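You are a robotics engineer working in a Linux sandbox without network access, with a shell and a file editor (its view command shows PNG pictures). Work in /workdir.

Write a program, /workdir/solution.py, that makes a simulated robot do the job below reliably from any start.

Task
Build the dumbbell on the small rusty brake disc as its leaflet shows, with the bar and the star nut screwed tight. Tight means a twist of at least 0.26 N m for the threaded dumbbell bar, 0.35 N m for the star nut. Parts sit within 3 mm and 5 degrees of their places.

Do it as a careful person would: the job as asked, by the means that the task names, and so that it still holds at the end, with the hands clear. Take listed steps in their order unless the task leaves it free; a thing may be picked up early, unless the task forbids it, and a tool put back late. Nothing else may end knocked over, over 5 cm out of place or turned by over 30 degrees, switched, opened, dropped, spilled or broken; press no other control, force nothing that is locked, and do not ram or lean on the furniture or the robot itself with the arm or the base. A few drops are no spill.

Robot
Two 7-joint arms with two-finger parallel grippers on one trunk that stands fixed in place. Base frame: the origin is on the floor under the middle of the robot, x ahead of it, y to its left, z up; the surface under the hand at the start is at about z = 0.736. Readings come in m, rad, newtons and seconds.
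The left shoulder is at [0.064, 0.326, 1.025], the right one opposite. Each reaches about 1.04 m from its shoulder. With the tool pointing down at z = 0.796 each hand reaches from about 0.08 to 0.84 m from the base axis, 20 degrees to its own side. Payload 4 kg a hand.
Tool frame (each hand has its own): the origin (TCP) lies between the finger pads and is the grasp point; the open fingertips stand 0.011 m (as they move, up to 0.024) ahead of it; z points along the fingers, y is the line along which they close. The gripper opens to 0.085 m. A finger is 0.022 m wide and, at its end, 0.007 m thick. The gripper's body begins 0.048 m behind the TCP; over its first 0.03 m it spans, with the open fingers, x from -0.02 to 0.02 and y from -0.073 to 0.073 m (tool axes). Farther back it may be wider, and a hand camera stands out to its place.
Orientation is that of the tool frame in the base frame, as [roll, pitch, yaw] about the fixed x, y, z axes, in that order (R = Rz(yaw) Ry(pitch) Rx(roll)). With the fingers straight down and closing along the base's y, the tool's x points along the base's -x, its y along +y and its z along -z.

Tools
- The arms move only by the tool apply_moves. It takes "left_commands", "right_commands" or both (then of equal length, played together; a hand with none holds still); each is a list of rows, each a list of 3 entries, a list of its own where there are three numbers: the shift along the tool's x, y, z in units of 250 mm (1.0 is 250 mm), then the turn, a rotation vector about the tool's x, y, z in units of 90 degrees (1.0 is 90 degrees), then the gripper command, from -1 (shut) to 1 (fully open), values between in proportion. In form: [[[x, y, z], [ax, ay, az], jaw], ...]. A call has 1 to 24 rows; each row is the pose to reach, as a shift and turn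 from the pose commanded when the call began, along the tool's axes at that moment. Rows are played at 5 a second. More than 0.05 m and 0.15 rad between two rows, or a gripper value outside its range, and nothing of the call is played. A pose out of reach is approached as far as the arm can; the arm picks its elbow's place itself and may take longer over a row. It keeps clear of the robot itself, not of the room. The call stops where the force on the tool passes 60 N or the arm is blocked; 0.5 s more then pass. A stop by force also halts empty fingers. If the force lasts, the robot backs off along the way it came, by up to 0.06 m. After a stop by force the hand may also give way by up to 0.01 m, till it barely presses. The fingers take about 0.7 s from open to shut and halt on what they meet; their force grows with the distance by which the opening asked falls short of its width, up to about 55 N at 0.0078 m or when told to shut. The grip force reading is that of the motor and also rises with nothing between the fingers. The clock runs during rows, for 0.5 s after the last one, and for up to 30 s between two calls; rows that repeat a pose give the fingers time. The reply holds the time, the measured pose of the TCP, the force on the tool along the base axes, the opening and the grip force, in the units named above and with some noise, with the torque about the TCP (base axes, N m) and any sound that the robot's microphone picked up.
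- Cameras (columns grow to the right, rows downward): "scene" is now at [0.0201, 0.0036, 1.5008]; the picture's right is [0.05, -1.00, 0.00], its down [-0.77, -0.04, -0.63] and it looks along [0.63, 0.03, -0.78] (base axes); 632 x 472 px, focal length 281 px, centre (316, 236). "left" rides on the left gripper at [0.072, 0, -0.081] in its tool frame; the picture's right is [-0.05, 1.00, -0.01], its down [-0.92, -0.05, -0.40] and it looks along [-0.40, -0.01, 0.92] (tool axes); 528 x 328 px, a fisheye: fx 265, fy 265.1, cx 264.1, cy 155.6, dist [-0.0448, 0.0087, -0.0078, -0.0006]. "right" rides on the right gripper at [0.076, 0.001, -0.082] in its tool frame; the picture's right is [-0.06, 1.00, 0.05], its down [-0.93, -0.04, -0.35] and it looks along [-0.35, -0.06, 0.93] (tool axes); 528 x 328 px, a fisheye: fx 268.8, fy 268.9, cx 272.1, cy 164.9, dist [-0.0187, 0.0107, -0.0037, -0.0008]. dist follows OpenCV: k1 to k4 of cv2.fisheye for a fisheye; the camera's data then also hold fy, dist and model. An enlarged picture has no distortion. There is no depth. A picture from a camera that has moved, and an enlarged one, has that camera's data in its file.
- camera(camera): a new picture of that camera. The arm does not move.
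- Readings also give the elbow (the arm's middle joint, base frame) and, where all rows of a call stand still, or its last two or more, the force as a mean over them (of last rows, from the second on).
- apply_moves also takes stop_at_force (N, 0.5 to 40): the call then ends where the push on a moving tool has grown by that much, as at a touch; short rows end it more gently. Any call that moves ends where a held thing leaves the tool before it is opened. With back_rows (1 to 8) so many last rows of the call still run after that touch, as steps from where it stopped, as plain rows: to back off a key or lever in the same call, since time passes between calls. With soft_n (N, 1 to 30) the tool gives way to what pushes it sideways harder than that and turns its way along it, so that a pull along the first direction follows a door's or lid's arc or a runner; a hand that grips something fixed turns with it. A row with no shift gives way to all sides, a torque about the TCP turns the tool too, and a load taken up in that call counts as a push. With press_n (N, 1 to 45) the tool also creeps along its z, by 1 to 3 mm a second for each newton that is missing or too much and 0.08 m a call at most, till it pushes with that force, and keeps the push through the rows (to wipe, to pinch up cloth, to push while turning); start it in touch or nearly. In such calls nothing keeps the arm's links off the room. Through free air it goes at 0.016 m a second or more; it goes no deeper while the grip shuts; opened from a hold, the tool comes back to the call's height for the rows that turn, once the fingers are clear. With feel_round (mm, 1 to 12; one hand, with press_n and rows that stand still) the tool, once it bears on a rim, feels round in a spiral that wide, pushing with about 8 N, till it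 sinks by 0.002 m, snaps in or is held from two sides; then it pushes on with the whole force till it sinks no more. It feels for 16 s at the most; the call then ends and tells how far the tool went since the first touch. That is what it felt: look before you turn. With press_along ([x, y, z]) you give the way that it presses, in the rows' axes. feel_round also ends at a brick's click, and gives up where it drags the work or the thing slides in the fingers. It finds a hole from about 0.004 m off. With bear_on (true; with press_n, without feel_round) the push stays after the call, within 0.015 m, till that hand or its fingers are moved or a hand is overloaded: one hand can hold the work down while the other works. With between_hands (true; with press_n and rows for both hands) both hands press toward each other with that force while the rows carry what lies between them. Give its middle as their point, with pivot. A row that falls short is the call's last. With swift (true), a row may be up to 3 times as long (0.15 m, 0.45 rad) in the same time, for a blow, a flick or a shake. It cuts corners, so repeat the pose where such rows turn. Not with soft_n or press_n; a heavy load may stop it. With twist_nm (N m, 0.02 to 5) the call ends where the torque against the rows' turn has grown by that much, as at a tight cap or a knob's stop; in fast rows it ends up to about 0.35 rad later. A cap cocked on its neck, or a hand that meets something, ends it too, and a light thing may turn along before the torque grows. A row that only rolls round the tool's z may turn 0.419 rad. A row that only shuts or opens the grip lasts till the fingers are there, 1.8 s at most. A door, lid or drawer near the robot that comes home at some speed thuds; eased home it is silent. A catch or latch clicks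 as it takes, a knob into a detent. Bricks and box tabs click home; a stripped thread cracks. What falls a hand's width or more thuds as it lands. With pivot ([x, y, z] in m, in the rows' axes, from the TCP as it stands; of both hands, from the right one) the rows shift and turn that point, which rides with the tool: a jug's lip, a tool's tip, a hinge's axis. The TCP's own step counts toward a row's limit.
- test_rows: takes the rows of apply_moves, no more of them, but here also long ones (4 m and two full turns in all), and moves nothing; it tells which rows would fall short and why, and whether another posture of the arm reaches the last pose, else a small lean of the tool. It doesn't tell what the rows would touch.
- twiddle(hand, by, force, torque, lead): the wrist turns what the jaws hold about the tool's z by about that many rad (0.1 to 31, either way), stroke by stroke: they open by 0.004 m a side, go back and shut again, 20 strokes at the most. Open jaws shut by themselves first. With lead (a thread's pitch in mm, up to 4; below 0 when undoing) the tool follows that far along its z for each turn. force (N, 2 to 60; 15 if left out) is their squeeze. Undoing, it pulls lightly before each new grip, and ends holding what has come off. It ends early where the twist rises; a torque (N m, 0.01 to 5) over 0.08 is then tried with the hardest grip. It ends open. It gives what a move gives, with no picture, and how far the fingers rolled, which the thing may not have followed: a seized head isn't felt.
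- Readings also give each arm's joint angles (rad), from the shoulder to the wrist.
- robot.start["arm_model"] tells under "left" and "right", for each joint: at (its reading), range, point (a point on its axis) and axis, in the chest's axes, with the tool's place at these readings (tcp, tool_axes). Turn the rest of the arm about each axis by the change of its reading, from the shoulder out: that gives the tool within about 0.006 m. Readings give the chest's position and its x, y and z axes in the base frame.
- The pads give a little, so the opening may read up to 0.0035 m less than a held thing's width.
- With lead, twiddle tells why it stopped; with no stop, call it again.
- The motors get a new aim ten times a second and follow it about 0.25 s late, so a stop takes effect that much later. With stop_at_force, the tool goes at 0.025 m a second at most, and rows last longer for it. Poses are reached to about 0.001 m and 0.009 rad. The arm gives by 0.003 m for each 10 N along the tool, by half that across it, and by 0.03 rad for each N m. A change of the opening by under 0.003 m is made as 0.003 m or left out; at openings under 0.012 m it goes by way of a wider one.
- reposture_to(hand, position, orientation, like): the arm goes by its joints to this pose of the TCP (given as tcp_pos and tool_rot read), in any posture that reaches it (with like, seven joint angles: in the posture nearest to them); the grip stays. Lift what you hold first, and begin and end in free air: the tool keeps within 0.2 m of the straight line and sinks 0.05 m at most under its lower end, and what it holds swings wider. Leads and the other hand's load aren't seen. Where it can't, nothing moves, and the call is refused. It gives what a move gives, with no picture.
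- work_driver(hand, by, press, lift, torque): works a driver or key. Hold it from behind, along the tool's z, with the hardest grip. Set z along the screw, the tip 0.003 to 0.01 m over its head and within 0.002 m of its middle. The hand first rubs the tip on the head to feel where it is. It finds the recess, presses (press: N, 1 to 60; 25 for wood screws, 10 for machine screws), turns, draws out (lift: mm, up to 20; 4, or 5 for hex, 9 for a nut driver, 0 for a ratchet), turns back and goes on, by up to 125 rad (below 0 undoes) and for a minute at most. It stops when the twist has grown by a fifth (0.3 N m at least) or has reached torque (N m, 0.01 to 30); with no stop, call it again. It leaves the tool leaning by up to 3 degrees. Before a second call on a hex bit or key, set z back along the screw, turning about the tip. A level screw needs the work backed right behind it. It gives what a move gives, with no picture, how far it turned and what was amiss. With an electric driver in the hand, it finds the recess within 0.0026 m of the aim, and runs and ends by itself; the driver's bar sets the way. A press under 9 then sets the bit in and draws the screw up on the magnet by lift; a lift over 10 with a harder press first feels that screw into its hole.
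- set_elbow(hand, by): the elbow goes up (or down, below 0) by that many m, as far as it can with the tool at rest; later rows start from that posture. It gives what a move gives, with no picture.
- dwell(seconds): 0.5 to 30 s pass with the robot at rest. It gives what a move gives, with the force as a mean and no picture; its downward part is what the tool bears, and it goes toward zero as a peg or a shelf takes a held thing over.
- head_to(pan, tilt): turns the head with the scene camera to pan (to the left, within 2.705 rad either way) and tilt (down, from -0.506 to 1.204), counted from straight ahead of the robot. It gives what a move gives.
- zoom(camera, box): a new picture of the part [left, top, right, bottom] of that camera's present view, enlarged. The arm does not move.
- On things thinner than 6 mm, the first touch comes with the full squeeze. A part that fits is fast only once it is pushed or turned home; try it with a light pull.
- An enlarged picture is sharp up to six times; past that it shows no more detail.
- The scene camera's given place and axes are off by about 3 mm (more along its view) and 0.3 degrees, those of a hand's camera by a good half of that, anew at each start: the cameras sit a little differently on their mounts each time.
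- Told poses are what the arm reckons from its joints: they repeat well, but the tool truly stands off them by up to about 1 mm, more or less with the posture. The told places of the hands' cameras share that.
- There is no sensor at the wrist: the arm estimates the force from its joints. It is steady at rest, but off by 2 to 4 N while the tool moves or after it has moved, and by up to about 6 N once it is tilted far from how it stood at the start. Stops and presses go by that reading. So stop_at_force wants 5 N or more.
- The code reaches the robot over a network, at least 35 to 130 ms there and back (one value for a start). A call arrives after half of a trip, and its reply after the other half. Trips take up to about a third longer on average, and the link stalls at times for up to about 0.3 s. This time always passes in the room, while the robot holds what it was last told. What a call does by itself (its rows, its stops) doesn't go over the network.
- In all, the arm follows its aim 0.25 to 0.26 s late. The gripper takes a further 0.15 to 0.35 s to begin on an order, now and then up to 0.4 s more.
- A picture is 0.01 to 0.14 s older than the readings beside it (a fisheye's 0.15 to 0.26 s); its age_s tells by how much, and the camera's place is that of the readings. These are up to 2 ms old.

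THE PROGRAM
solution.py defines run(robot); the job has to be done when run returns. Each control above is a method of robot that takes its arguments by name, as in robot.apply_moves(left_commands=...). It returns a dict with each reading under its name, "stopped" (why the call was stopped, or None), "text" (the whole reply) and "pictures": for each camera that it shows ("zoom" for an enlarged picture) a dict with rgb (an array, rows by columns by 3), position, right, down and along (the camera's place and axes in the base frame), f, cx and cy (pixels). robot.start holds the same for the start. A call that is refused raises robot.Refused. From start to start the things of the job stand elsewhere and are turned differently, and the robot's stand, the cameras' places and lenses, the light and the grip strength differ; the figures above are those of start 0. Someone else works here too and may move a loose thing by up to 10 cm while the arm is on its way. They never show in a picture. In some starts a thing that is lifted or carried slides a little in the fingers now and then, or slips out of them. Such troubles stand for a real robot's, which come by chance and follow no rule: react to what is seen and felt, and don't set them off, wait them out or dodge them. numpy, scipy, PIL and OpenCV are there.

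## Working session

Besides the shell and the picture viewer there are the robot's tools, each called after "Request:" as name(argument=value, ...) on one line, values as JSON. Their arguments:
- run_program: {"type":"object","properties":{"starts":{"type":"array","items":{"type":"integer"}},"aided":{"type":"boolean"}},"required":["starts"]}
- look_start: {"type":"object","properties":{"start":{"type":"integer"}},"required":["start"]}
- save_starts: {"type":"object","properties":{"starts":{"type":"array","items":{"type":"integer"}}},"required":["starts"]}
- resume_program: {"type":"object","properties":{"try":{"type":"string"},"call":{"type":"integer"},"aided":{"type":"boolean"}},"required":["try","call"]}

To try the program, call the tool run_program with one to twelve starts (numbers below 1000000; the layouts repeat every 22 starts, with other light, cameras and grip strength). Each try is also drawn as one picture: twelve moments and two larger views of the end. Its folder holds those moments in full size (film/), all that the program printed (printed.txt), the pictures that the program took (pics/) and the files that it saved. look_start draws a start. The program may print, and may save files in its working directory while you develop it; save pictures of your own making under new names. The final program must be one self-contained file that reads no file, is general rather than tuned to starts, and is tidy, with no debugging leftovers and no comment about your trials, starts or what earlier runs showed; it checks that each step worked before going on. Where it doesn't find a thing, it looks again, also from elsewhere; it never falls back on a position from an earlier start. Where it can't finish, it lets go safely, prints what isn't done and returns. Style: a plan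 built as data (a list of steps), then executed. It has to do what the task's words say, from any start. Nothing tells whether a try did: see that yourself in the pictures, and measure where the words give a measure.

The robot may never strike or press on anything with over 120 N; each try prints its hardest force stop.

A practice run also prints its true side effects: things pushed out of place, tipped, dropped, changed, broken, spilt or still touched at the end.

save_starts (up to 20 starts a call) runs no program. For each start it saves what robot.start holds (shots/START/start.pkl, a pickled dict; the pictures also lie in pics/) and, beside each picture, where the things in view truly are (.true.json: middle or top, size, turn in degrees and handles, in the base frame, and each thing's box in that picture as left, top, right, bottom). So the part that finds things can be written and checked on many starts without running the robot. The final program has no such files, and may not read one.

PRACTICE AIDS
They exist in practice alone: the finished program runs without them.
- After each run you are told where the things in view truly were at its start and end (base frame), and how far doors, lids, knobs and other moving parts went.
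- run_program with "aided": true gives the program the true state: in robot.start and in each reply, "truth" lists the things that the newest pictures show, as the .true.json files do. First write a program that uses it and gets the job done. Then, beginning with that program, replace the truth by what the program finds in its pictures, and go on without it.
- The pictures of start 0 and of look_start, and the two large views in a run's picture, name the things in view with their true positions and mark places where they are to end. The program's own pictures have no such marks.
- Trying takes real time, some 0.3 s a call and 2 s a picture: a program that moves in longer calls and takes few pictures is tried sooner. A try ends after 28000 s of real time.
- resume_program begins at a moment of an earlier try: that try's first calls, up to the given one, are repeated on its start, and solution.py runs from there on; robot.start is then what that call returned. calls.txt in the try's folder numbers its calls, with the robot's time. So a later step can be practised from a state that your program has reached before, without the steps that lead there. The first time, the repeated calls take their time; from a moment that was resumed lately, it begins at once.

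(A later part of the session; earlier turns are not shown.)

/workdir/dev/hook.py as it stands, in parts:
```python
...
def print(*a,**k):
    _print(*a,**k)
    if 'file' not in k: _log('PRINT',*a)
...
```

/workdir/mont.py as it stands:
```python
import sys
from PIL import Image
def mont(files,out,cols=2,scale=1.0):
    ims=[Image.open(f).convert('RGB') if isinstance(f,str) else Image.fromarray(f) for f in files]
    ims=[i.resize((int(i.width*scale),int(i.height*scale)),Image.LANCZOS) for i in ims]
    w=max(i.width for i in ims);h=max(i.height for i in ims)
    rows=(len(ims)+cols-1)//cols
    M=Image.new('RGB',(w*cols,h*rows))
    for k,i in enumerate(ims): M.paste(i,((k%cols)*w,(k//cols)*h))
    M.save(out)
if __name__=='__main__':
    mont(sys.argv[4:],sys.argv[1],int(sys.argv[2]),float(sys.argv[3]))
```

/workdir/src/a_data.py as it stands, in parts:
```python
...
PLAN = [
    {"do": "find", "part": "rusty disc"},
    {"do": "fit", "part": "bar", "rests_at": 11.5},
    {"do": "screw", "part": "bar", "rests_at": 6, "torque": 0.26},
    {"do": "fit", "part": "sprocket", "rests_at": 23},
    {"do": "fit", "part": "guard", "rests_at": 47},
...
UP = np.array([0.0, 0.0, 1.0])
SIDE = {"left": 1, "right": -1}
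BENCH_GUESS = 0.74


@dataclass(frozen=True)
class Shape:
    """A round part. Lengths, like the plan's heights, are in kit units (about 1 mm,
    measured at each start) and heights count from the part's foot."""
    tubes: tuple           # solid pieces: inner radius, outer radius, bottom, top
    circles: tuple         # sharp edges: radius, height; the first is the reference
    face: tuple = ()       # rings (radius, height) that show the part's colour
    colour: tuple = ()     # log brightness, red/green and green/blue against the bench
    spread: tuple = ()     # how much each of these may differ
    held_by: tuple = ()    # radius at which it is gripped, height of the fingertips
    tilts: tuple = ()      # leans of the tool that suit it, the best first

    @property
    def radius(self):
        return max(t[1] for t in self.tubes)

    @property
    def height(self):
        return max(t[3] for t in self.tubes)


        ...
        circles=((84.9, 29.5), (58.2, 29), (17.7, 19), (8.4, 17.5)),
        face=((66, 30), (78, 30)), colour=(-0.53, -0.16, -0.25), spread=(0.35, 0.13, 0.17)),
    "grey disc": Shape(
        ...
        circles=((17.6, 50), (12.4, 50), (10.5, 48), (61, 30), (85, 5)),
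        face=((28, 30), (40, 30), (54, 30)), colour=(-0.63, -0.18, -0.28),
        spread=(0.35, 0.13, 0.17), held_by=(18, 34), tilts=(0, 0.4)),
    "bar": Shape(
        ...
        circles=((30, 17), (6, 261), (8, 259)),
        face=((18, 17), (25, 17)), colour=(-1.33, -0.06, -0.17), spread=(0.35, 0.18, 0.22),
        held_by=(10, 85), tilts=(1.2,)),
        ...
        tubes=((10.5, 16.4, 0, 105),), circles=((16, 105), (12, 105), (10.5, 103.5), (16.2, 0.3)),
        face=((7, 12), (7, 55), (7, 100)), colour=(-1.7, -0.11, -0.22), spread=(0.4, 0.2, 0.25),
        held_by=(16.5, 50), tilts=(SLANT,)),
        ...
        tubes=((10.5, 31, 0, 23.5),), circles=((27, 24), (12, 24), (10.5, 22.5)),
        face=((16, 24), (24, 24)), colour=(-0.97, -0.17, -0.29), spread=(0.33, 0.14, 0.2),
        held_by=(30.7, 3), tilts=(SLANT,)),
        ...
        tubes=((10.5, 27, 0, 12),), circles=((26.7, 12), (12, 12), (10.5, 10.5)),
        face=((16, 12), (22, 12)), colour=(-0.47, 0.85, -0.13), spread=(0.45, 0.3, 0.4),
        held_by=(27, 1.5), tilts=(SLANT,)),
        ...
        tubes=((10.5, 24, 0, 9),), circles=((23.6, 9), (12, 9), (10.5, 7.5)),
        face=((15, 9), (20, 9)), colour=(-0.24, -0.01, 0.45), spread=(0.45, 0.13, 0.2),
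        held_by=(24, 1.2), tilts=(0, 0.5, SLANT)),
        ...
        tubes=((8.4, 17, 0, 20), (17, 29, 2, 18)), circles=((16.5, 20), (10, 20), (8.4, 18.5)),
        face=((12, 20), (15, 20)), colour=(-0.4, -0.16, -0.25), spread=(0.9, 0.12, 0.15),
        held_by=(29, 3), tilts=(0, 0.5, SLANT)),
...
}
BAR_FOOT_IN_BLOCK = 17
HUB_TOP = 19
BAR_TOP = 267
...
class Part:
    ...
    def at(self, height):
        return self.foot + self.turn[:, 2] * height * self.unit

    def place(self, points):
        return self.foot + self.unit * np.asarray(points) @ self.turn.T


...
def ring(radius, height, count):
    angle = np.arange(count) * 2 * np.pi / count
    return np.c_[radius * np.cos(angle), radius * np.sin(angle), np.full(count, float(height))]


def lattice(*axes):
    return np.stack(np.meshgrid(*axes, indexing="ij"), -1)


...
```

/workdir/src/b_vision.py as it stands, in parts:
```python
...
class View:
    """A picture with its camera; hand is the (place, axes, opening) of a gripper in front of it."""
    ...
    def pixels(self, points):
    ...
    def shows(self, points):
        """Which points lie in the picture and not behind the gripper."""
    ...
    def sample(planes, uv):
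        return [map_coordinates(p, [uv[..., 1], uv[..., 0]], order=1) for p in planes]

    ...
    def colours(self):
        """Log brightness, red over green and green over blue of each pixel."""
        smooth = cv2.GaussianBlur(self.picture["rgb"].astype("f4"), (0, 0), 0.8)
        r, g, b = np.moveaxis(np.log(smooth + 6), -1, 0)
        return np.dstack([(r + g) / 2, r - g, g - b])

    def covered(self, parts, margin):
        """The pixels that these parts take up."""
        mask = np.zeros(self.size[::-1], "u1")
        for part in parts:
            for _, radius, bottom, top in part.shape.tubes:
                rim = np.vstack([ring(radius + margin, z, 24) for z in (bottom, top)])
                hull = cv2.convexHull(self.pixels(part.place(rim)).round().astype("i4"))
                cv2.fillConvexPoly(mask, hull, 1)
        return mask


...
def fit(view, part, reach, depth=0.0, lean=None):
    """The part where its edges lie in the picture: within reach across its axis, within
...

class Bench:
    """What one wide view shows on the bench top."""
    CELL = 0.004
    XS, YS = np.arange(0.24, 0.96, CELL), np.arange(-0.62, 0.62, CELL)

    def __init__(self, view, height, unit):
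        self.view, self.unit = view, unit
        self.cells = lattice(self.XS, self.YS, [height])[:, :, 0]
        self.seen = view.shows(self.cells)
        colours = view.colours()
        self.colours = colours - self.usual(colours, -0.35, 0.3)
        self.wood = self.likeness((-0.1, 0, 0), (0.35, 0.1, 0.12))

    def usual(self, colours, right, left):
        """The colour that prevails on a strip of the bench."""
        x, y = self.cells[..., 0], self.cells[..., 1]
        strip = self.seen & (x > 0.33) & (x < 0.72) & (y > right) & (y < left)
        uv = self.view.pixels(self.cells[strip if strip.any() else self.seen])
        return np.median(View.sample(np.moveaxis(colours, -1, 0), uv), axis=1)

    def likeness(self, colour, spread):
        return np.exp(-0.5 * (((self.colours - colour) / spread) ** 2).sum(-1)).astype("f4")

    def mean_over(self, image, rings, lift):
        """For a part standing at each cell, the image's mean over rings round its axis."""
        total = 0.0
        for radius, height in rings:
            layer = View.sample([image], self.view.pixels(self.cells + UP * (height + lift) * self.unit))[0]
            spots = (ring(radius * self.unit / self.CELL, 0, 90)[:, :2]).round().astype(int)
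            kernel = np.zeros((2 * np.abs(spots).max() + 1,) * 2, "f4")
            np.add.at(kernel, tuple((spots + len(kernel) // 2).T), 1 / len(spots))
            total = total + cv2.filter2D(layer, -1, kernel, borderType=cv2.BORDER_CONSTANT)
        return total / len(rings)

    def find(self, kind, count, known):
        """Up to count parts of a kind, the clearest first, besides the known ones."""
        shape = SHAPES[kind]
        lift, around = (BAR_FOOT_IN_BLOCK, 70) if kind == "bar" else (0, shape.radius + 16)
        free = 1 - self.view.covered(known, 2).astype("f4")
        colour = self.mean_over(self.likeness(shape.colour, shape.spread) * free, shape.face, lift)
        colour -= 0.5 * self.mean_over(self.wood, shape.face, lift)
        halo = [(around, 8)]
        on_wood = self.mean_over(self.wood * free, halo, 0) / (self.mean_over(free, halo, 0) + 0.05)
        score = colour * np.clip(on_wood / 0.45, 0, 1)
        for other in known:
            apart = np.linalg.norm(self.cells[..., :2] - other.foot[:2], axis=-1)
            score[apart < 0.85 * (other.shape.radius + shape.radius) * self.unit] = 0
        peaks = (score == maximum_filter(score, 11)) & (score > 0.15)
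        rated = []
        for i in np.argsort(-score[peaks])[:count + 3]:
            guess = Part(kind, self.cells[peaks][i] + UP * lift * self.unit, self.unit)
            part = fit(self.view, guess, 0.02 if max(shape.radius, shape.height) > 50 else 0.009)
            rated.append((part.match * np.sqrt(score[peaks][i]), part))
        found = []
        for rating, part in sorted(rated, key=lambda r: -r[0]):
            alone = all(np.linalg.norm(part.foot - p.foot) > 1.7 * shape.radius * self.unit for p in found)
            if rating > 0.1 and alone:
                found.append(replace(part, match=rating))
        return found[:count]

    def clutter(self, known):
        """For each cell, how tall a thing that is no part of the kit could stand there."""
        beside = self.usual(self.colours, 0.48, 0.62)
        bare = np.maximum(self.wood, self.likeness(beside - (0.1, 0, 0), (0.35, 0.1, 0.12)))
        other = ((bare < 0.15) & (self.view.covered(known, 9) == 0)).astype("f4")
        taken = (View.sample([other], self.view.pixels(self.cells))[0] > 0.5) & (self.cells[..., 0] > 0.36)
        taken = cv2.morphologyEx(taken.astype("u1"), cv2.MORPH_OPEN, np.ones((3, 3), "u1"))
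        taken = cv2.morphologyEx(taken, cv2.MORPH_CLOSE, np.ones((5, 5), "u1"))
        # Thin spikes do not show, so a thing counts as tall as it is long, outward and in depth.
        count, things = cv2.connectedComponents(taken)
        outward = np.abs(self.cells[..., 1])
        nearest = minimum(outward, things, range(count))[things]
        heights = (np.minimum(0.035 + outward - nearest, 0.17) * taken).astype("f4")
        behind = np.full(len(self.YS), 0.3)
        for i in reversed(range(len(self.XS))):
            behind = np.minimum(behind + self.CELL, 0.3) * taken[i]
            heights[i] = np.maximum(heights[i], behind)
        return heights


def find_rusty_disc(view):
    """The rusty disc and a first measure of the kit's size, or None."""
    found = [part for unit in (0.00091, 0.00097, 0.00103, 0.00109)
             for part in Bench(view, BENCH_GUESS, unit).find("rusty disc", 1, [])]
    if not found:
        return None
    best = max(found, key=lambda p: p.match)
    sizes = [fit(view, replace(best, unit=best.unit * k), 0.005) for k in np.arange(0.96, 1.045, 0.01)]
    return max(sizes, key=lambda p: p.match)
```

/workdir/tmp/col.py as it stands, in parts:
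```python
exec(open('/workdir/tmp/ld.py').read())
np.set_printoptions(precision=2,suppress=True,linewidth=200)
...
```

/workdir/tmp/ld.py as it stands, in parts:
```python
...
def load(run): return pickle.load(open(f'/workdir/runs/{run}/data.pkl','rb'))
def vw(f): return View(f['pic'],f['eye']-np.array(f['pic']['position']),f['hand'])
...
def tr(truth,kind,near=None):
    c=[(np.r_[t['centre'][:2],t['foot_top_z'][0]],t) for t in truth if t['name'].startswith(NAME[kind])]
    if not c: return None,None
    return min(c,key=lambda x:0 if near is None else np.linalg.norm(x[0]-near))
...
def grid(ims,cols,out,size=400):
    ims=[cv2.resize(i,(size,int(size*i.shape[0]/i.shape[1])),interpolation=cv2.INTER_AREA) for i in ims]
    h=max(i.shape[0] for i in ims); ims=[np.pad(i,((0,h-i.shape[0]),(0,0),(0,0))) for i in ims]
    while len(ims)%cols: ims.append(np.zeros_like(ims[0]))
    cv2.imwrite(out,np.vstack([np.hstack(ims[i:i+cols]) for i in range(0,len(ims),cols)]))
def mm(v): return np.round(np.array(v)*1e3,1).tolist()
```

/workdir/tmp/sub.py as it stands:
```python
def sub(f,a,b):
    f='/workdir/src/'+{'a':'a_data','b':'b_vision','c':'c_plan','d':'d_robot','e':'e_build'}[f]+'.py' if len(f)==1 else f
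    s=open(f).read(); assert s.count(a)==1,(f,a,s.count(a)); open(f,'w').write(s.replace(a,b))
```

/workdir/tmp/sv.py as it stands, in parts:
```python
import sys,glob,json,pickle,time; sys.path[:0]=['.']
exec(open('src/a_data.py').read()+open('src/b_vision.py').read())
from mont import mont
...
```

```bash
cd /workdir
cat > tmp/e.py <<'E'
exec(open('tmp/sub.py').read())
sub('a','''red/green and green/blue against the bench''','''red/green and green/blue against the rusty disc''')
sub('a','''colour=(-0.53, -0.16, -0.25), spread=(0.35, 0.13, 0.17)),''','''colour=(0, 0, 0), spread=(0.35, 0.13, 0.17)),''')
sub('a','''        face=((28, 30), (40, 30), (54, 30)), colour=(-0.63, -0.18, -0.28),
        spread=(0.35, 0.13, 0.17),''','''        face=((28, 30), (54, 30), (72, 5), (80, 5)), colour=(-0.05, -0.02, -0.03),
        spread=(0.35, 0.1, 0.12),''')
sub('a','''colour=(-1.33, -0.06, -0.17), spread=(0.35, 0.18, 0.22)''','''colour=(-0.77, 0.06, 0.03), spread=(0.35, 0.16, 0.2)''')
sub('a','''colour=(-1.7, -0.11, -0.22)''','''colour=(-1.19, 0.02, 0.02)''')
sub('a','''colour=(-0.97, -0.17, -0.29), spread=(0.33, 0.14, 0.2)''','''colour=(-0.48, -0.02, -0.04), spread=(0.28, 0.11, 0.14)''')
sub('a','''colour=(-0.47, 0.85, -0.13)''','''colour=(0.05, 1.04, 0.12)''')
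sub('a','''colour=(-0.24, -0.01, 0.45)''','''colour=(0.3, 0.16, 0.7)''')
sub('a','''colour=(-0.4, -0.16, -0.25), spread=(0.9, 0.12, 0.15)''','''colour=(0.15, -0.01, 0), spread=(0.8, 0.1, 0.12)''')
sub('a','''BENCH_GUESS = 0.74
''','''BENCH_GUESS = 0.74
STEEL_ON_WOOD = (-0.5, -0.15, -0.22)
''')
s=open('src/b_vision.py').read()
a=s.index('class Bench:'); b=s.index('def find_rusty_disc')
s=s[:a]+'''class Bench:
    """What one wide view shows on the bench top."""
    CELL = 0.004
    XS, YS = np.arange(0.24, 0.96, CELL), np.arange(-0.62, 0.62, CELL)

    def __init__(self, view, height, unit, rusty_disc=None):
        self.view, self.unit, self.colours = view, unit, view.colours()
        self.cells = lattice(self.XS, self.YS, [height])[:, :, 0]
        x, y = self.cells[..., 0], self.cells[..., 1]
        middle = (x > 0.33) & (x < 0.72)
        wood = self.usual(self.cells[middle & (y > -0.35) & (y < 0.3)], np.median(self.colours, axis=(0, 1)))
        neighbour = self.usual(self.cells[middle & (y > 0.48)], wood)
        self.steel = wood + STEEL_ON_WOOD
        if rusty_disc:
            self.steel = self.usual(rusty_disc.place(ring(72, 30, 90)), self.steel)
        self.wood, other = (self.likeness(c - (0.1, 0, 0), (0.35, 0.1, 0.12)) for c in (wood, neighbour))
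        self.bare = np.maximum(self.wood, other * view.hull(self.cells[(y > 0.28) & (x < 0.8)]))

    def usual(self, points, default):
        """The colour that prevails at these points."""
        uv = self.view.pixels(points[self.view.shows(points)])
        return np.median(View.sample(np.moveaxis(self.colours, -1, 0), uv), axis=1) if len(uv) > 30 else default

    def likeness(self, colour, spread):
        return np.exp(-0.5 * (((self.colours - colour) / spread) ** 2).sum(-1)).astype("f4")

    def layer(self, image, height=0.0):
        """The image's value at this height over each cell."""
        return View.sample([image.astype("f4")], self.view.pixels(self.cells + UP * height * self.unit))[0]

    def mean_over(self, image, rings, lift):
        """For a part standing at each cell, the image's mean over rings round its axis."""
        total = 0.0
        for radius, height in rings:
            spots = (ring(radius * self.unit / self.CELL, 0, 90)[:, :2]).round().astype(int)
            kernel = np.zeros((2 * np.abs(spots).max() + 1,) * 2, "f4")
            np.add.at(kernel, tuple((spots + len(kernel) // 2).T), 1 / len(spots))
            total = total + cv2.filter2D(self.layer(image, height + lift), -1, kernel,
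                                         borderType=cv2.BORDER_CONSTANT)
        return total / len(rings)

    def find(self, kind, count, known, barred=False):
        """Up to count parts of a kind, the clearest first, besides the known ones."""
        shape = SHAPES[kind]
        lift, around = (BAR_FOOT_IN_BLOCK, 70) if kind == "bar" else (0, shape.radius + 16)
        free = ~self.view.covered(known, 2)
        colour = self.mean_over(self.likeness(self.steel + shape.colour, shape.spread) * free, shape.face, lift)
        colour -= 0.5 * self.mean_over(self.bare, shape.face, lift)
        halo = [(around, 8)]
        on_bench = self.mean_over(self.bare * free, halo, 0) / (self.mean_over(free, halo, 0) + 0.05)
        score = np.where(barred, 0, colour * np.clip(on_bench / 0.45, 0, 1))
        for other in known:
            apart = np.linalg.norm(self.cells[..., :2] - other.foot[:2], axis=-1)
            score[apart < 0.72 * (other.shape.radius + shape.radius) * self.unit] = 0
        peaks = (score == maximum_filter(score, 11)) & (score > 0.15)
        rated = []
        for i in np.argsort(-score[peaks])[:count + 3]:
            guess = Part(kind, self.cells[peaks][i] + UP * lift * self.unit, self.unit)
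            part = fit(self.view, guess, 0.024 if max(shape.radius, shape.height) > 50 else 0.009)
            rated.append((part.match * np.sqrt(score[peaks][i]), part))
        found = []
        for rating, part in sorted(rated, key=lambda r: -r[0]):
            alone = all(np.linalg.norm(part.foot - p.foot) > 1.7 * shape.radius * self.unit for p in found)
            if rating > 0.1 and alone:
                found.append(replace(part, match=rating))
        return found[:count]

    def clutter(self, built, loose, before):
        """For each cell, how tall a thing that is no part of the kit could stand there."""
        taken = (self.layer(self.bare) < 0.15) & (self.cells[..., 0] > 0.36)
        taken = np.where(self.layer(self.view.covered(built, 9)) > 0.5, before > 0, taken)
        taken &= self.layer(self.view.covered(loose, 9)) < 0.5
        taken = cv2.morphologyEx(taken.astype("u1"), cv2.MORPH_OPEN, np.ones((3, 3), "u1"))
        taken = cv2.morphologyEx(taken, cv2.MORPH_CLOSE, np.ones((5, 5), "u1"))
        # Thin spikes do not show, so a thing counts as tall as it is long, outward and in depth.
        count, things = cv2.connectedComponents(taken)
        outward = np.abs(self.cells[..., 1])
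        nearest = minimum(outward, things, range(count))[things]
        heights = (np.minimum(0.035 + outward - nearest, 0.17) * taken).astype("f4")
        behind = np.full(len(self.YS), LEAFLET_HEIGHT)
        for i in reversed(range(len(self.XS))):
            behind = np.minimum(behind + self.CELL, LEAFLET_HEIGHT) * taken[i]
            heights[i] = np.maximum(heights[i], behind)
        return heights


'''+s[b:]
open('src/b_vision.py','w').write(s)
sub('b','''    def covered(self, parts, margin):
        """The pixels that these parts take up."""
        mask = np.zeros(self.size[::-1], "u1")
        for part in parts:
            for _, radius, bottom, top in part.shape.tubes:
                rim = np.vstack([ring(radius + margin, z, 24) for z in (bottom, top)])
                hull = cv2.convexHull(self.pixels(part.place(rim)).round().astype("i4"))
                cv2.fillConvexPoly(mask, hull, 1)
        return mask
''','''    def hull(self, points):
        """The pixels that lie among these points."""
        corners = cv2.convexHull(self.pixels(points).round().astype("i4"))
        return cv2.fillConvexPoly(np.zeros(self.size[::-1], "u1"), corners, 1) > 0

    def covered(self, parts, margin):
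        """The pixels that these parts take up."""
        mask = np.zeros(self.size[::-1], bool)
        for part in parts:
            for _, radius, bottom, top in part.shape.tubes:
                mask |= self.hull(part.place(np.vstack([ring(radius + margin, z, 24) for z in (bottom, top)])))
        return mask
''')
sub('b','''        self.wood, other = (self.likeness(c - (0.1, 0, 0), (0.35, 0.1, 0.12)) for c in (wood, neighbour))
        self.bare = np.maximum(self.wood, other''','''        own, other = (self.likeness(c - (0.1, 0, 0), (0.35, 0.1, 0.12)) for c in (wood, neighbour))
        self.bare = np.maximum(own, other''')
sub('a','''BAR_FOOT_IN_BLOCK = 17''','''LEAFLET_HEIGHT = 0.3
BAR_FOOT_IN_BLOCK = 17''')
E
python tmp/e.py
cat > tmp/sv3.py <<'E'
exec(open('/workdir/tmp/ld.py').read())
import collections
from scipy.ndimage import binary_opening
st=collections.defaultdict(list); fl=collections.defaultdict(list); pres=collections.defaultdict(list); ab=collections.defaultdict(list)
for run in sorted(glob.glob(sys.argv[1])):
    cl=np.zeros((len(Bench.XS),len(Bench.YS)),'f4')
    for i,f in enumerate(load(run[5:])['views']):
        if i in(0,2,4,6): continue
        v=vw(f); base=Part(**f['base']); built=[base]+[Part(kd,base.at(z),base.unit) for kd,z in f['stack']]
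        waiting=[s['part'] for s in PLAN if s['do']=='fit'][len(f['stack']):]
        B=Bench(v,base.foot[2],base.unit,base); found=[]; barred=binary_opening(cl>0.29,np.ones((1,25)))
        for k in (k for k in SHAPES if k in waiting):
            n=waiting.count(k); P=B.find(k,n+1,built+found,barred); good=0
            for p in P:
                t=tr(f['truth'],k,p.foot)[0]; e=np.linalg.norm(t-p.foot) if t is not None else 9
                if e>.008: fl[k,bool(f['hand'])].append(p.match); 
                else: st[k,bool(f['hand'])].append(p.match); found.append(p); good+=1
                if e>.008 and p.match>.2: print(run,i,'false',k,mm(p.foot[:2]),round(p.match,2))
            if good<n: print(run,i,'missing',k,bool(f['hand']))
        if not f['hand']: cl=B.clutter(built,found,cl)
for k,v in st.items(): print(k,np.percentile(v,[0,5,50,100]).round(2),'false',np.round(sorted(fl[k])[-3:],2))
E
time python tmp/sv3.py 'runs/019_*'
```

```text
runs/019_start1 1 false sprocket [588.3, 474.6] 0.31
runs/019_start1 1 false star nut [770.4, -541.9] 0.23
runs/019_start1 3 false sprocket [588.0, 474.5] 0.32
runs/019_start1 3 false star nut [769.6, -542.6] 0.22
runs/019_start1 5 false sprocket [588.5, 474.1] 0.3
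runs/019_start1 5 false star nut [769.8, -542.0] 0.23
runs/019_start1 7 false sprocket [588.3, 474.7] 0.33
runs/019_start1 7 false star nut [769.6, -542.7] 0.23
runs/019_start1 8 false star nut [769.7, -542.0] 0.23
runs/019_start1 9 false star nut [769.7, -542.7] 0.22
runs/019_start1 10 false star nut [770.2, -541.6] 0.22
runs/019_start1 11 false star nut [769.8, -542.1] 0.23
runs/019_start1 12 false star nut [807.4, -274.2] 0.22
runs/019_start1 13 false star nut [769.7, -542.3] 0.23
runs/019_start1 14 false star nut [769.7, -542.1] 0.23
runs/019_start10 1 false sprocket [532.1, 577.3] 0.35
runs/019_start10 3 false sprocket [532.3, 576.7] 0.37
runs/019_start10 5 false sprocket [532.0, 577.6] 0.35
runs/019_start10 7 false sprocket [532.1, 576.7] 0.35
runs/019_start10 9 false star nut [791.8, -493.9] 0.24
runs/019_start10 10 false star nut [791.6, -493.7] 0.25
runs/019_start10 11 false star nut [535.0, 580.3] 0.35
runs/019_start10 11 false star nut [791.7, -493.9] 0.24
runs/019_start10 11 missing star nut False
runs/019_start10 12 false star nut [539.2, 580.1] 0.48
runs/019_start10 12 missing star nut True
runs/019_start10 13 false star nut [807.3, 222.4] 0.22
runs/019_start10 13 missing star nut True
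runs/019_start10 14 false star nut [535.1, 580.4] 0.34
runs/019_start10 14 false star nut [791.7, -493.9] 0.24
runs/019_start10 14 missing star nut False
runs/019_start10 15 false star nut [791.6, -493.9] 0.24
runs/019_start10 15 missing star nut False
runs/019_start11 1 false sprocket [620.3, 451.2] 0.22
runs/019_start11 3 false sprocket [614.1, 455.3] 0.22
runs/019_start11 5 false sprocket [620.3, 451.0] 0.22
runs/019_start11 7 false sprocket [620.1, 451.3] 0.22
runs/019_start11 8 false sprocket [619.9, 451.6] 0.23
runs/019_start11 9 false sprocket [619.9, 451.0] 0.22
runs/019_start2 14 false star nut [580.0, 585.9] 0.44
runs/019_start2 15 missing star nut True
runs/019_start3 1 false sprocket [610.4, 499.6] 0.3
runs/019_start3 3 false sprocket [610.5, 500.0] 0.3
runs/019_start3 5 false sprocket [610.5, 499.5] 0.31
runs/019_start3 7 false sprocket [610.4, 499.5] 0.31
runs/019_start3 8 false sprocket [610.4, 499.5] 0.3
runs/019_start5 1 false sprocket [595.1, 541.1] 0.27
runs/019_start5 3 false sprocket [595.2, 541.1] 0.3
runs/019_start5 5 false sprocket [595.3, 541.0] 0.33
runs/019_start5 7 false sprocket [595.7, 539.0] 0.27
runs/019_start6 1 false sprocket [659.5, 519.2] 0.31
runs/019_start6 1 false star nut [839.4, 225.9] 0.2
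runs/019_start6 3 false sprocket [660.0, 519.4] 0.3
runs/019_start6 5 false sprocket [659.8, 519.3] 0.31
runs/019_start6 5 false star nut [839.2, 226.3] 0.2
runs/019_start6 7 false sprocket [659.8, 519.9] 0.3
runs/019_start6 7 false star nut [839.2, 226.2] 0.21
runs/019_start6 8 false star nut [839.4, 225.1] 0.2
runs/019_start6 9 missing washer True
runs/019_start6 9 missing star nut True
runs/019_start6 10 false star nut [839.0, 226.4] 0.2
runs/019_start6 11 false star nut [839.2, 226.1] 0.21
runs/019_start6 14 false star nut [839.8, 225.2] 0.2
runs/019_start7 1 false sprocket [622.5, 439.3] 0.31
runs/019_start7 3 false sprocket [622.6, 439.3] 0.31
runs/019_start7 5 false sprocket [622.5, 438.9] 0.33
runs/019_start8 1 false sprocket [627.1, 512.1] 0.31
runs/019_start8 3 false sprocket [627.1, 512.4] 0.3
runs/019_start8 5 false sprocket [627.0, 511.9] 0.33
runs/019_start8 5 false star nut [795.3, 92.1] 0.21
runs/019_start8 7 false sprocket [627.1, 512.0] 0.33
runs/019_start8 7 false star nut [795.3, 91.4] 0.2
runs/019_start8 8 false star nut [795.4, 91.6] 0.2
runs/019_start8 11 false star nut [795.2, 91.3] 0.21
runs/019_start9 3 false washer [690.1, -379.6] 0.33
runs/019_start9 3 missing washer False
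runs/019_start9 5 false washer [690.2, -379.8] 0.33
runs/019_start9 5 missing washer False
runs/019_start9 7 false washer [690.3, -379.8] 0.34
runs/019_start9 7 missing washer False
runs/019_start9 8 false washer [689.9, -379.7] 0.34
runs/019_start9 8 missing washer False
runs/019_start9 9 false washer [690.0, -379.6] 0.33
runs/019_start9 9 missing washer False
runs/019_start9 10 false star nut [896.7, -140.9] 0.2
runs/019_start9 11 false star nut [897.5, -141.0] 0.2
('grey disc', False) [0.55 0.56 0.59 0.62] false []
('bar', False) [0.49 0.49 0.52 0.54] false [0.18 0.18 0.2 ]
('grip', False) [0.67 0.67 0.72 0.75] false [0.16 0.16 0.16]
('sprocket', False) [0.45 0.48 0.51 0.57] false [0.35 0.35 0.37]
('guard', False) [0.24 0.36 0.55 0.64] false []
('washer', False) [0.32 0.34 0.44 0.51] false [0.33 0.34 0.34]
('star nut', False) [0.42 0.45 0.5  0.55] false [0.25 0.34 0.35]
('star nut', True) [0.48 0.48 0.48 0.48] false [0.22 0.44 0.48]
('grey disc', True) [0.33 0.33 0.33 0.33] false []
real	1m33.988s
user	1m32.513s
sys	0m0.789s
```

```bash
cd /workdir && cat > tmp/e.py <<'E'
exec(open('tmp/sub.py').read())
sub('b','''        self.bare = np.maximum(own, other * view.hull(self.cells[(y > 0.28) & (x < 0.8)]))
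''','''        other *= view.hull(self.cells[(y > 0.28) & (x < 0.8)])
        self.bare, self.ground = np.maximum(own, other), np.maximum(own, 0.18 * other)
''')
sub('b','''self.mean_over(self.bare * free, halo, 0)''','''self.mean_over(self.ground * free, halo, 0)''')
s=open('tmp/sv3.py').read()
s=s.replace("barred=binary_opening(cl>0.29,np.ones((1,25)))","").replace("found=[]; \n","found=[]\n").replace("'f4')\n","'f4'); barred=False\n").replace("cl=B.clutter(built,found,cl)","cl=B.clutter(built,found,cl); barred=cl>0 if len(found)==len(waiting) else barred").replace("e>.008","e>.012")
open('tmp/sv3.py','w').write(s)
E
python tmp/e.py; python - <<'E'
exec(open('/workdir/tmp/ld.py').read())
np.set_printoptions(precision=2,suppress=True)
ims=[]
for r,i in(('019_start6',9),('019_start2',15)):
    f=load(r)['views'][i]; v=vw(f); base=Part(**f['base']); B=Bench(v,base.foot[2],base.unit,base); print(B.steel)
    for k in('washer','star nut','grey disc'):
        p=Part(k,tr(load(r)['views'][8]['truth'],k)[0],base.unit); print(k,B.usual(np.vstack([p.place(ring(r,h,24)) for r,h in p.shape.face]),0)-B.steel)
    ims+=[v.picture['rgb'][...,::-1],cv2.cvtColor((B.bare*255).astype('u1'),cv2.COLOR_GRAY2BGR)]
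grid(ims,2,'tmp/a.png',528)
E
```

```text
[4.85 0.05 0.07]
washer [-4.85 -0.05 -0.07]
star nut [-0.56  0.02  0.06]
grey disc [-0.39 -0.    0.01]
[ 4.2   0.03 -0.11]
washer [0.57 0.22 0.21]
star nut [0.56 0.21 0.2 ]
grey disc [0.21 0.01 0.02]
```

View /workdir/tmp/a.png

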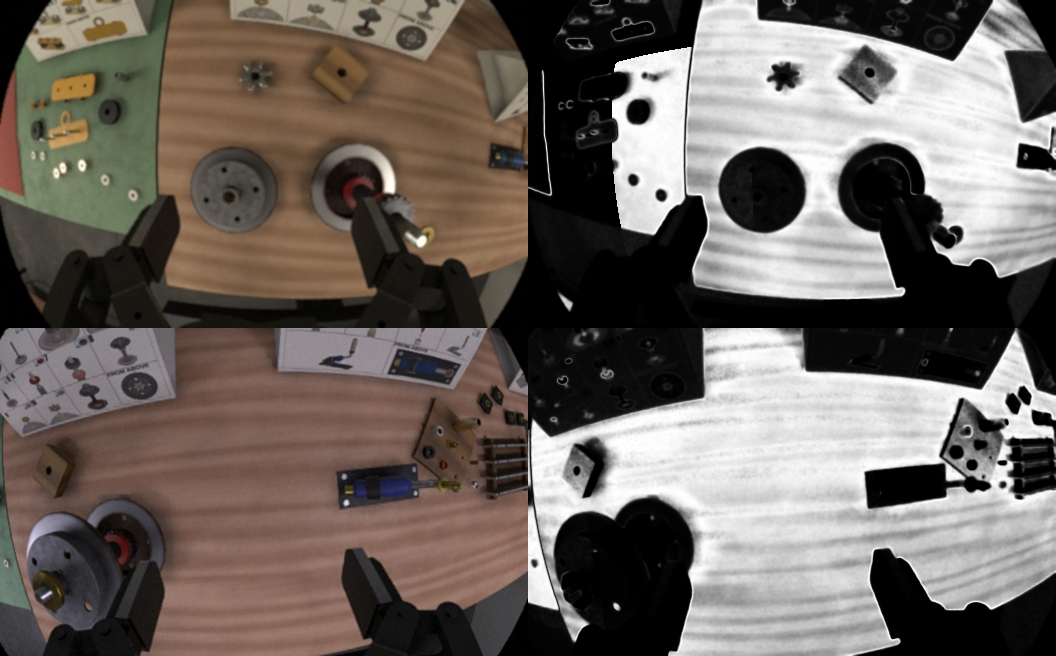

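```bash
cd /workdir && cat > tmp/e.py <<'E'
exec(open('tmp/sub.py').read())
sub('b','''            self.steel = self.usual(rusty_disc.place(ring(72, 30, 90)), self.steel)
''','''            self.steel[1:] = self.usual(rusty_disc.place(ring(72, 30, 90)), self.steel)[1:]
''')
E
python tmp/e.py; python tmp/sv3.py 'runs/019_*' > tmp/o.txt & cat > tmp/sit.py <<'E'
exec(open('/workdir/tmp/ld.py').read())
import collections
pres=collections.defaultdict(list); ab=collections.defaultdict(list)
F=[s for s in PLAN if s['do']=='fit']
for run in sorted(glob.glob('runs/019_*')):
    for i,f in enumerate(load(run[5:])['views']):
        if f['hand'] or i==0: continue
        v=vw(f); base=Part(**f['base']); n=len(f['stack'])
        def m(k,z): return fit(v,Part('bar tip' if k=='bar' else k,base.at(z),base.unit,bar=0 if k=='bar' else BAR_TOP-z),0.004).match
        if n: pres[f['stack'][-1][0],n-1].append(m(*f['stack'][-1]))
        if n<9: ab[F[n]['part'],n].append(m(F[n]['part'],F[n]['rests_at']))
for k in pres: print(k,np.round(sorted(pres[k])[:4],2),np.round(sorted(ab[k])[-5:],2))
E
python tmp/sit.py; wait; cat tmp/o.txt
```

```text
('bar', 0) [0.3  0.3  0.3  0.31] [0.11 0.13 0.15 0.17 0.22]
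('sprocket', 1) [0.27 0.28 0.3  0.31] [0.11 0.11 0.11 0.12 0.12]
('guard', 2) [0.54 0.55 0.59 0.59] [0.22 0.22 0.24 0.25 0.27]
('grip', 3) [0.5  0.5  0.51 0.52] [0.11 0.11 0.12 0.13 0.13]
('guard', 4) [0.45 0.45 0.48 0.5 ] [0.16 0.16 0.17 0.18 0.18]
('sprocket', 5) [0.24 0.28 0.29 0.29] [0.1  0.11 0.11 0.11 0.12]
('grey disc', 6) [0.44 0.45 0.47 0.48] [0.07 0.08 0.08 0.11 0.11]
('washer', 7) [0.36 0.4  0.4  0.43] [0.31 0.31 0.32 0.33 0.34]
('star nut', 8) [0.41 0.45 0.47 0.51] [0.14 0.14 0.43 0.43 0.43]
runs/019_start1 1 false star nut [807.3, -273.9] 0.21
runs/019_start1 3 false star nut [807.4, -274.0] 0.21
runs/019_start1 5 false star nut [807.3, -274.0] 0.22
runs/019_start1 7 false star nut [807.2, -274.6] 0.21
runs/019_start1 8 false star nut [807.6, -274.4] 0.21
runs/019_start1 9 false star nut [807.3, -274.0] 0.21
runs/019_start1 10 false star nut [770.2, -541.6] 0.23
runs/019_start1 11 false star nut [807.2, -274.1] 0.21
runs/019_start1 12 false star nut [807.4, -274.2] 0.21
runs/019_start1 13 false star nut [807.1, -274.6] 0.21
runs/019_start1 14 false star nut [807.4, -274.2] 0.21
runs/019_start10 5 false star nut [791.8, -494.0] 0.24
runs/019_start10 8 false star nut [791.7, -493.7] 0.25
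runs/019_start10 9 false star nut [791.8, -493.9] 0.24
runs/019_start10 10 false star nut [791.6, -493.7] 0.25
runs/019_start10 11 false star nut [791.7, -493.9] 0.24
runs/019_start10 11 missing star nut False
runs/019_start10 12 false star nut [851.5, -74.1] 0.21
runs/019_start10 12 missing star nut True
runs/019_start10 13 missing star nut True
runs/019_start10 14 false star nut [791.7, -493.9] 0.25
runs/019_start10 14 missing star nut False
runs/019_start10 15 false star nut [791.6, -493.9] 0.25
runs/019_start10 15 missing star nut False
runs/019_start11 1 false sprocket [620.3, 451.2] 0.21
runs/019_start2 13 false star nut [813.2, -482.8] 0.21
runs/019_start2 13 missing star nut False
runs/019_start2 14 false star nut [944.9, -121.3] 0.21
runs/019_start2 14 missing star nut True
runs/019_start2 15 missing star nut True
runs/019_start2 16 false star nut [813.4, -483.1] 0.26
runs/019_start2 16 missing star nut False
runs/019_start2 17 false star nut [813.3, -483.0] 0.26
runs/019_start2 17 missing star nut False
runs/019_start3 1 false sprocket [610.4, 499.6] 0.21
runs/019_start3 9 false star nut [779.6, -508.0] 0.25
runs/019_start3 10 false star nut [779.3, -507.8] 0.25
runs/019_start3 11 false star nut [779.3, -507.8] 0.25
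runs/019_start6 1 false sprocket [659.5, 519.2] 0.23
runs/019_start6 9 missing washer True
runs/019_start8 1 false star nut [754.2, -580.7] 0.26
runs/019_start8 3 false star nut [813.9, -230.2] 0.2
runs/019_start8 5 false star nut [813.9, -230.3] 0.21
runs/019_start8 9 false star nut [814.0, -230.1] 0.21
runs/019_start8 10 false star nut [813.9, -230.3] 0.2
runs/019_start8 11 false star nut [813.9, -230.5] 0.21
('grey disc', False) [0.54 0.54 0.57 0.62] false []
('bar', False) [0.45 0.46 0.51 0.54] false [0.16 0.16 0.17]
('grip', False) [0.65 0.66 0.7  0.74] false [0.15 0.16 0.16]
('sprocket', False) [0.43 0.44 0.51 0.57] false [0.21 0.21 0.23]
('guard', False) [0.24 0.36 0.55 0.65] false []
('washer', False) [0.32 0.33 0.44 0.52] false [0.15 0.16 0.16]
('star nut', False) [0.44 0.46 0.5  0.55] false [0.26 0.26 0.26]
('grey disc', True) [0.35 0.35 0.35 0.35] false []
('star nut', True) [0.42 0.42 0.42 0.42] false [0.19 0.21 0.21]
```

```bash
cd /workdir && for s in 1 2 3 5 6 8 9 10 11; do echo "== $s"; grep -E "TIGHTEN|WOUND" runs/019_start$s/log.txt | sed 's/\(\.[0-9][0-9][0-9]\)[0-9]*/\1/g; s/TIGHTEN //; s/\.0\b//g' | cut -c1-80; done; grep -h LOWERED runs/019_*/log.txt | awk '{$1="";print}' | sort | tr -d ',' | awk '{k=$2; a[k]=a[k]" "$(NF)} END{for(k in a) print k,a[k]}' | tr -d ']'
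```

```text
== 1
105 idle -0.12 angle 0.54 peak None rel -92/334/27 grip 37.9
118 idle -0.12 angle 0.60 peak None rel -92/181/180 grip 37.9
147 idle -0.09 angle 1.18 peak 0.235 rel -92/74/287 grip 37.8
175 idle 0.06 angle 1.18 peak 0.404 rel -95/62/302 grip 38.4
176 WOUND bar rel -95/63/301
== 2
81 idle -0.12 angle 0.14 peak None rel -89/346/5 grip 49.1
103 idle -0.07 angle 0.38 peak 0.44 rel -90/123/229 grip 48.9
104 WOUND bar rel -90/123/229
== 3
99 idle 0.09 angle 0.26 peak 0.720 rel -96/87/280 grip 64.5
100 WOUND bar rel -96/87/280
== 5
99 idle 0.08 angle 0.53 peak 0.495 rel -88/288/85 grip 64.8
100 WOUND bar rel -88/288/85
413 idle 0.16 angle 0.52 peak 0.84 rel -88/288/64 grip 61.9
414 WOUND star nut rel -88/288/64
== 6
101 idle 0.04 angle 0.26 peak 0.71 rel -79/169/191 grip 70.3
102 WOUND bar rel -79/169/191
450 idle -0.04 angle 0.48 peak 0.6 rel -80/169/181 grip 68.7
451 WOUND star nut rel -80/169/181
== 8
98 idle -0.13 angle 0.15 peak None rel -103/30/293 grip 31.2
106 idle -0.21 angle 0.14 peak None rel -103/302/21 grip 31.6
123 idle -0.21 angle 0.79 peak 0.129 rel -103/288/35 grip 31.6
124 WOUND bar rel -103/288/35
437 idle -0.28 angle 0.15 peak None rel -103/288/69 grip 31.8
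450 idle -0.28 angle 0.58 peak 0.39 rel -103/288/302 grip 31.6
451 WOUND star nut rel -103/288/302
== 9
93 idle -0.13 angle 0.08 peak 0.690 rel -80/5/5 grip 78.5
94 WOUND bar rel -79/4/5
406 idle 0.02 angle 0.72 peak 0.625 rel -79/4/278 grip 76.9
407 WOUND star nut rel -79/4/278
== 10
96 idle 0.12 angle 0.14 peak None rel -93/339/59 grip 32
104 idle 0.12 angle 0.13 peak None rel -93/335/63 grip 31.8
108 idle 0.12 angle 0.15 peak None rel -93/330/68 grip 32.1
133 idle 0.12 angle 1.18 peak 0.375 rel -93/330/68 grip 31.8
161 idle 0.1 angle 1.19 peak 0.405 rel -93/330/68 grip 32.2
189 idle 0.02 angle 1.19 peak 0.37 rel -93/330/68 grip 31.7
190 WOUND bar rel -93/330/68
== 11
106 idle 0.08 angle 0.26 peak 0.78 rel -89/256/97 grip 56.5
107 WOUND bar rel -89/256/97
star  -1.3 1.2 -0.7 0.3
sprocket  -0.3 0.0 -0.1 -0.3 0.4 0.2 -0.2 -0.6 -0.2 -0.2 0.2 -0.0 0.6 0.7 0.6 0.1 0.2 0.2
guard  -0.1 -0.5 0.2 -0.3 -0.2 0.1 0.8 0.1 0.5 -0.2 0.5 0.6 0.3 0.4 0.5 0.0 -0.6 0.4
washer  -0.3 0.2 -0.4 -0.5 -0.1 0.4 0.1 -0.5
grey  0.1 0.6 -0.3 0.1 -0.4 -0.1 0.3 0.5
grip  0.2 0.4 0.0 0.2 0.2 0.3 0.3 0.6 0.2
bar  1.6 2.1 0.1 1.6 0.5 0.5 1.2 -0.1 2.0 0.9
```

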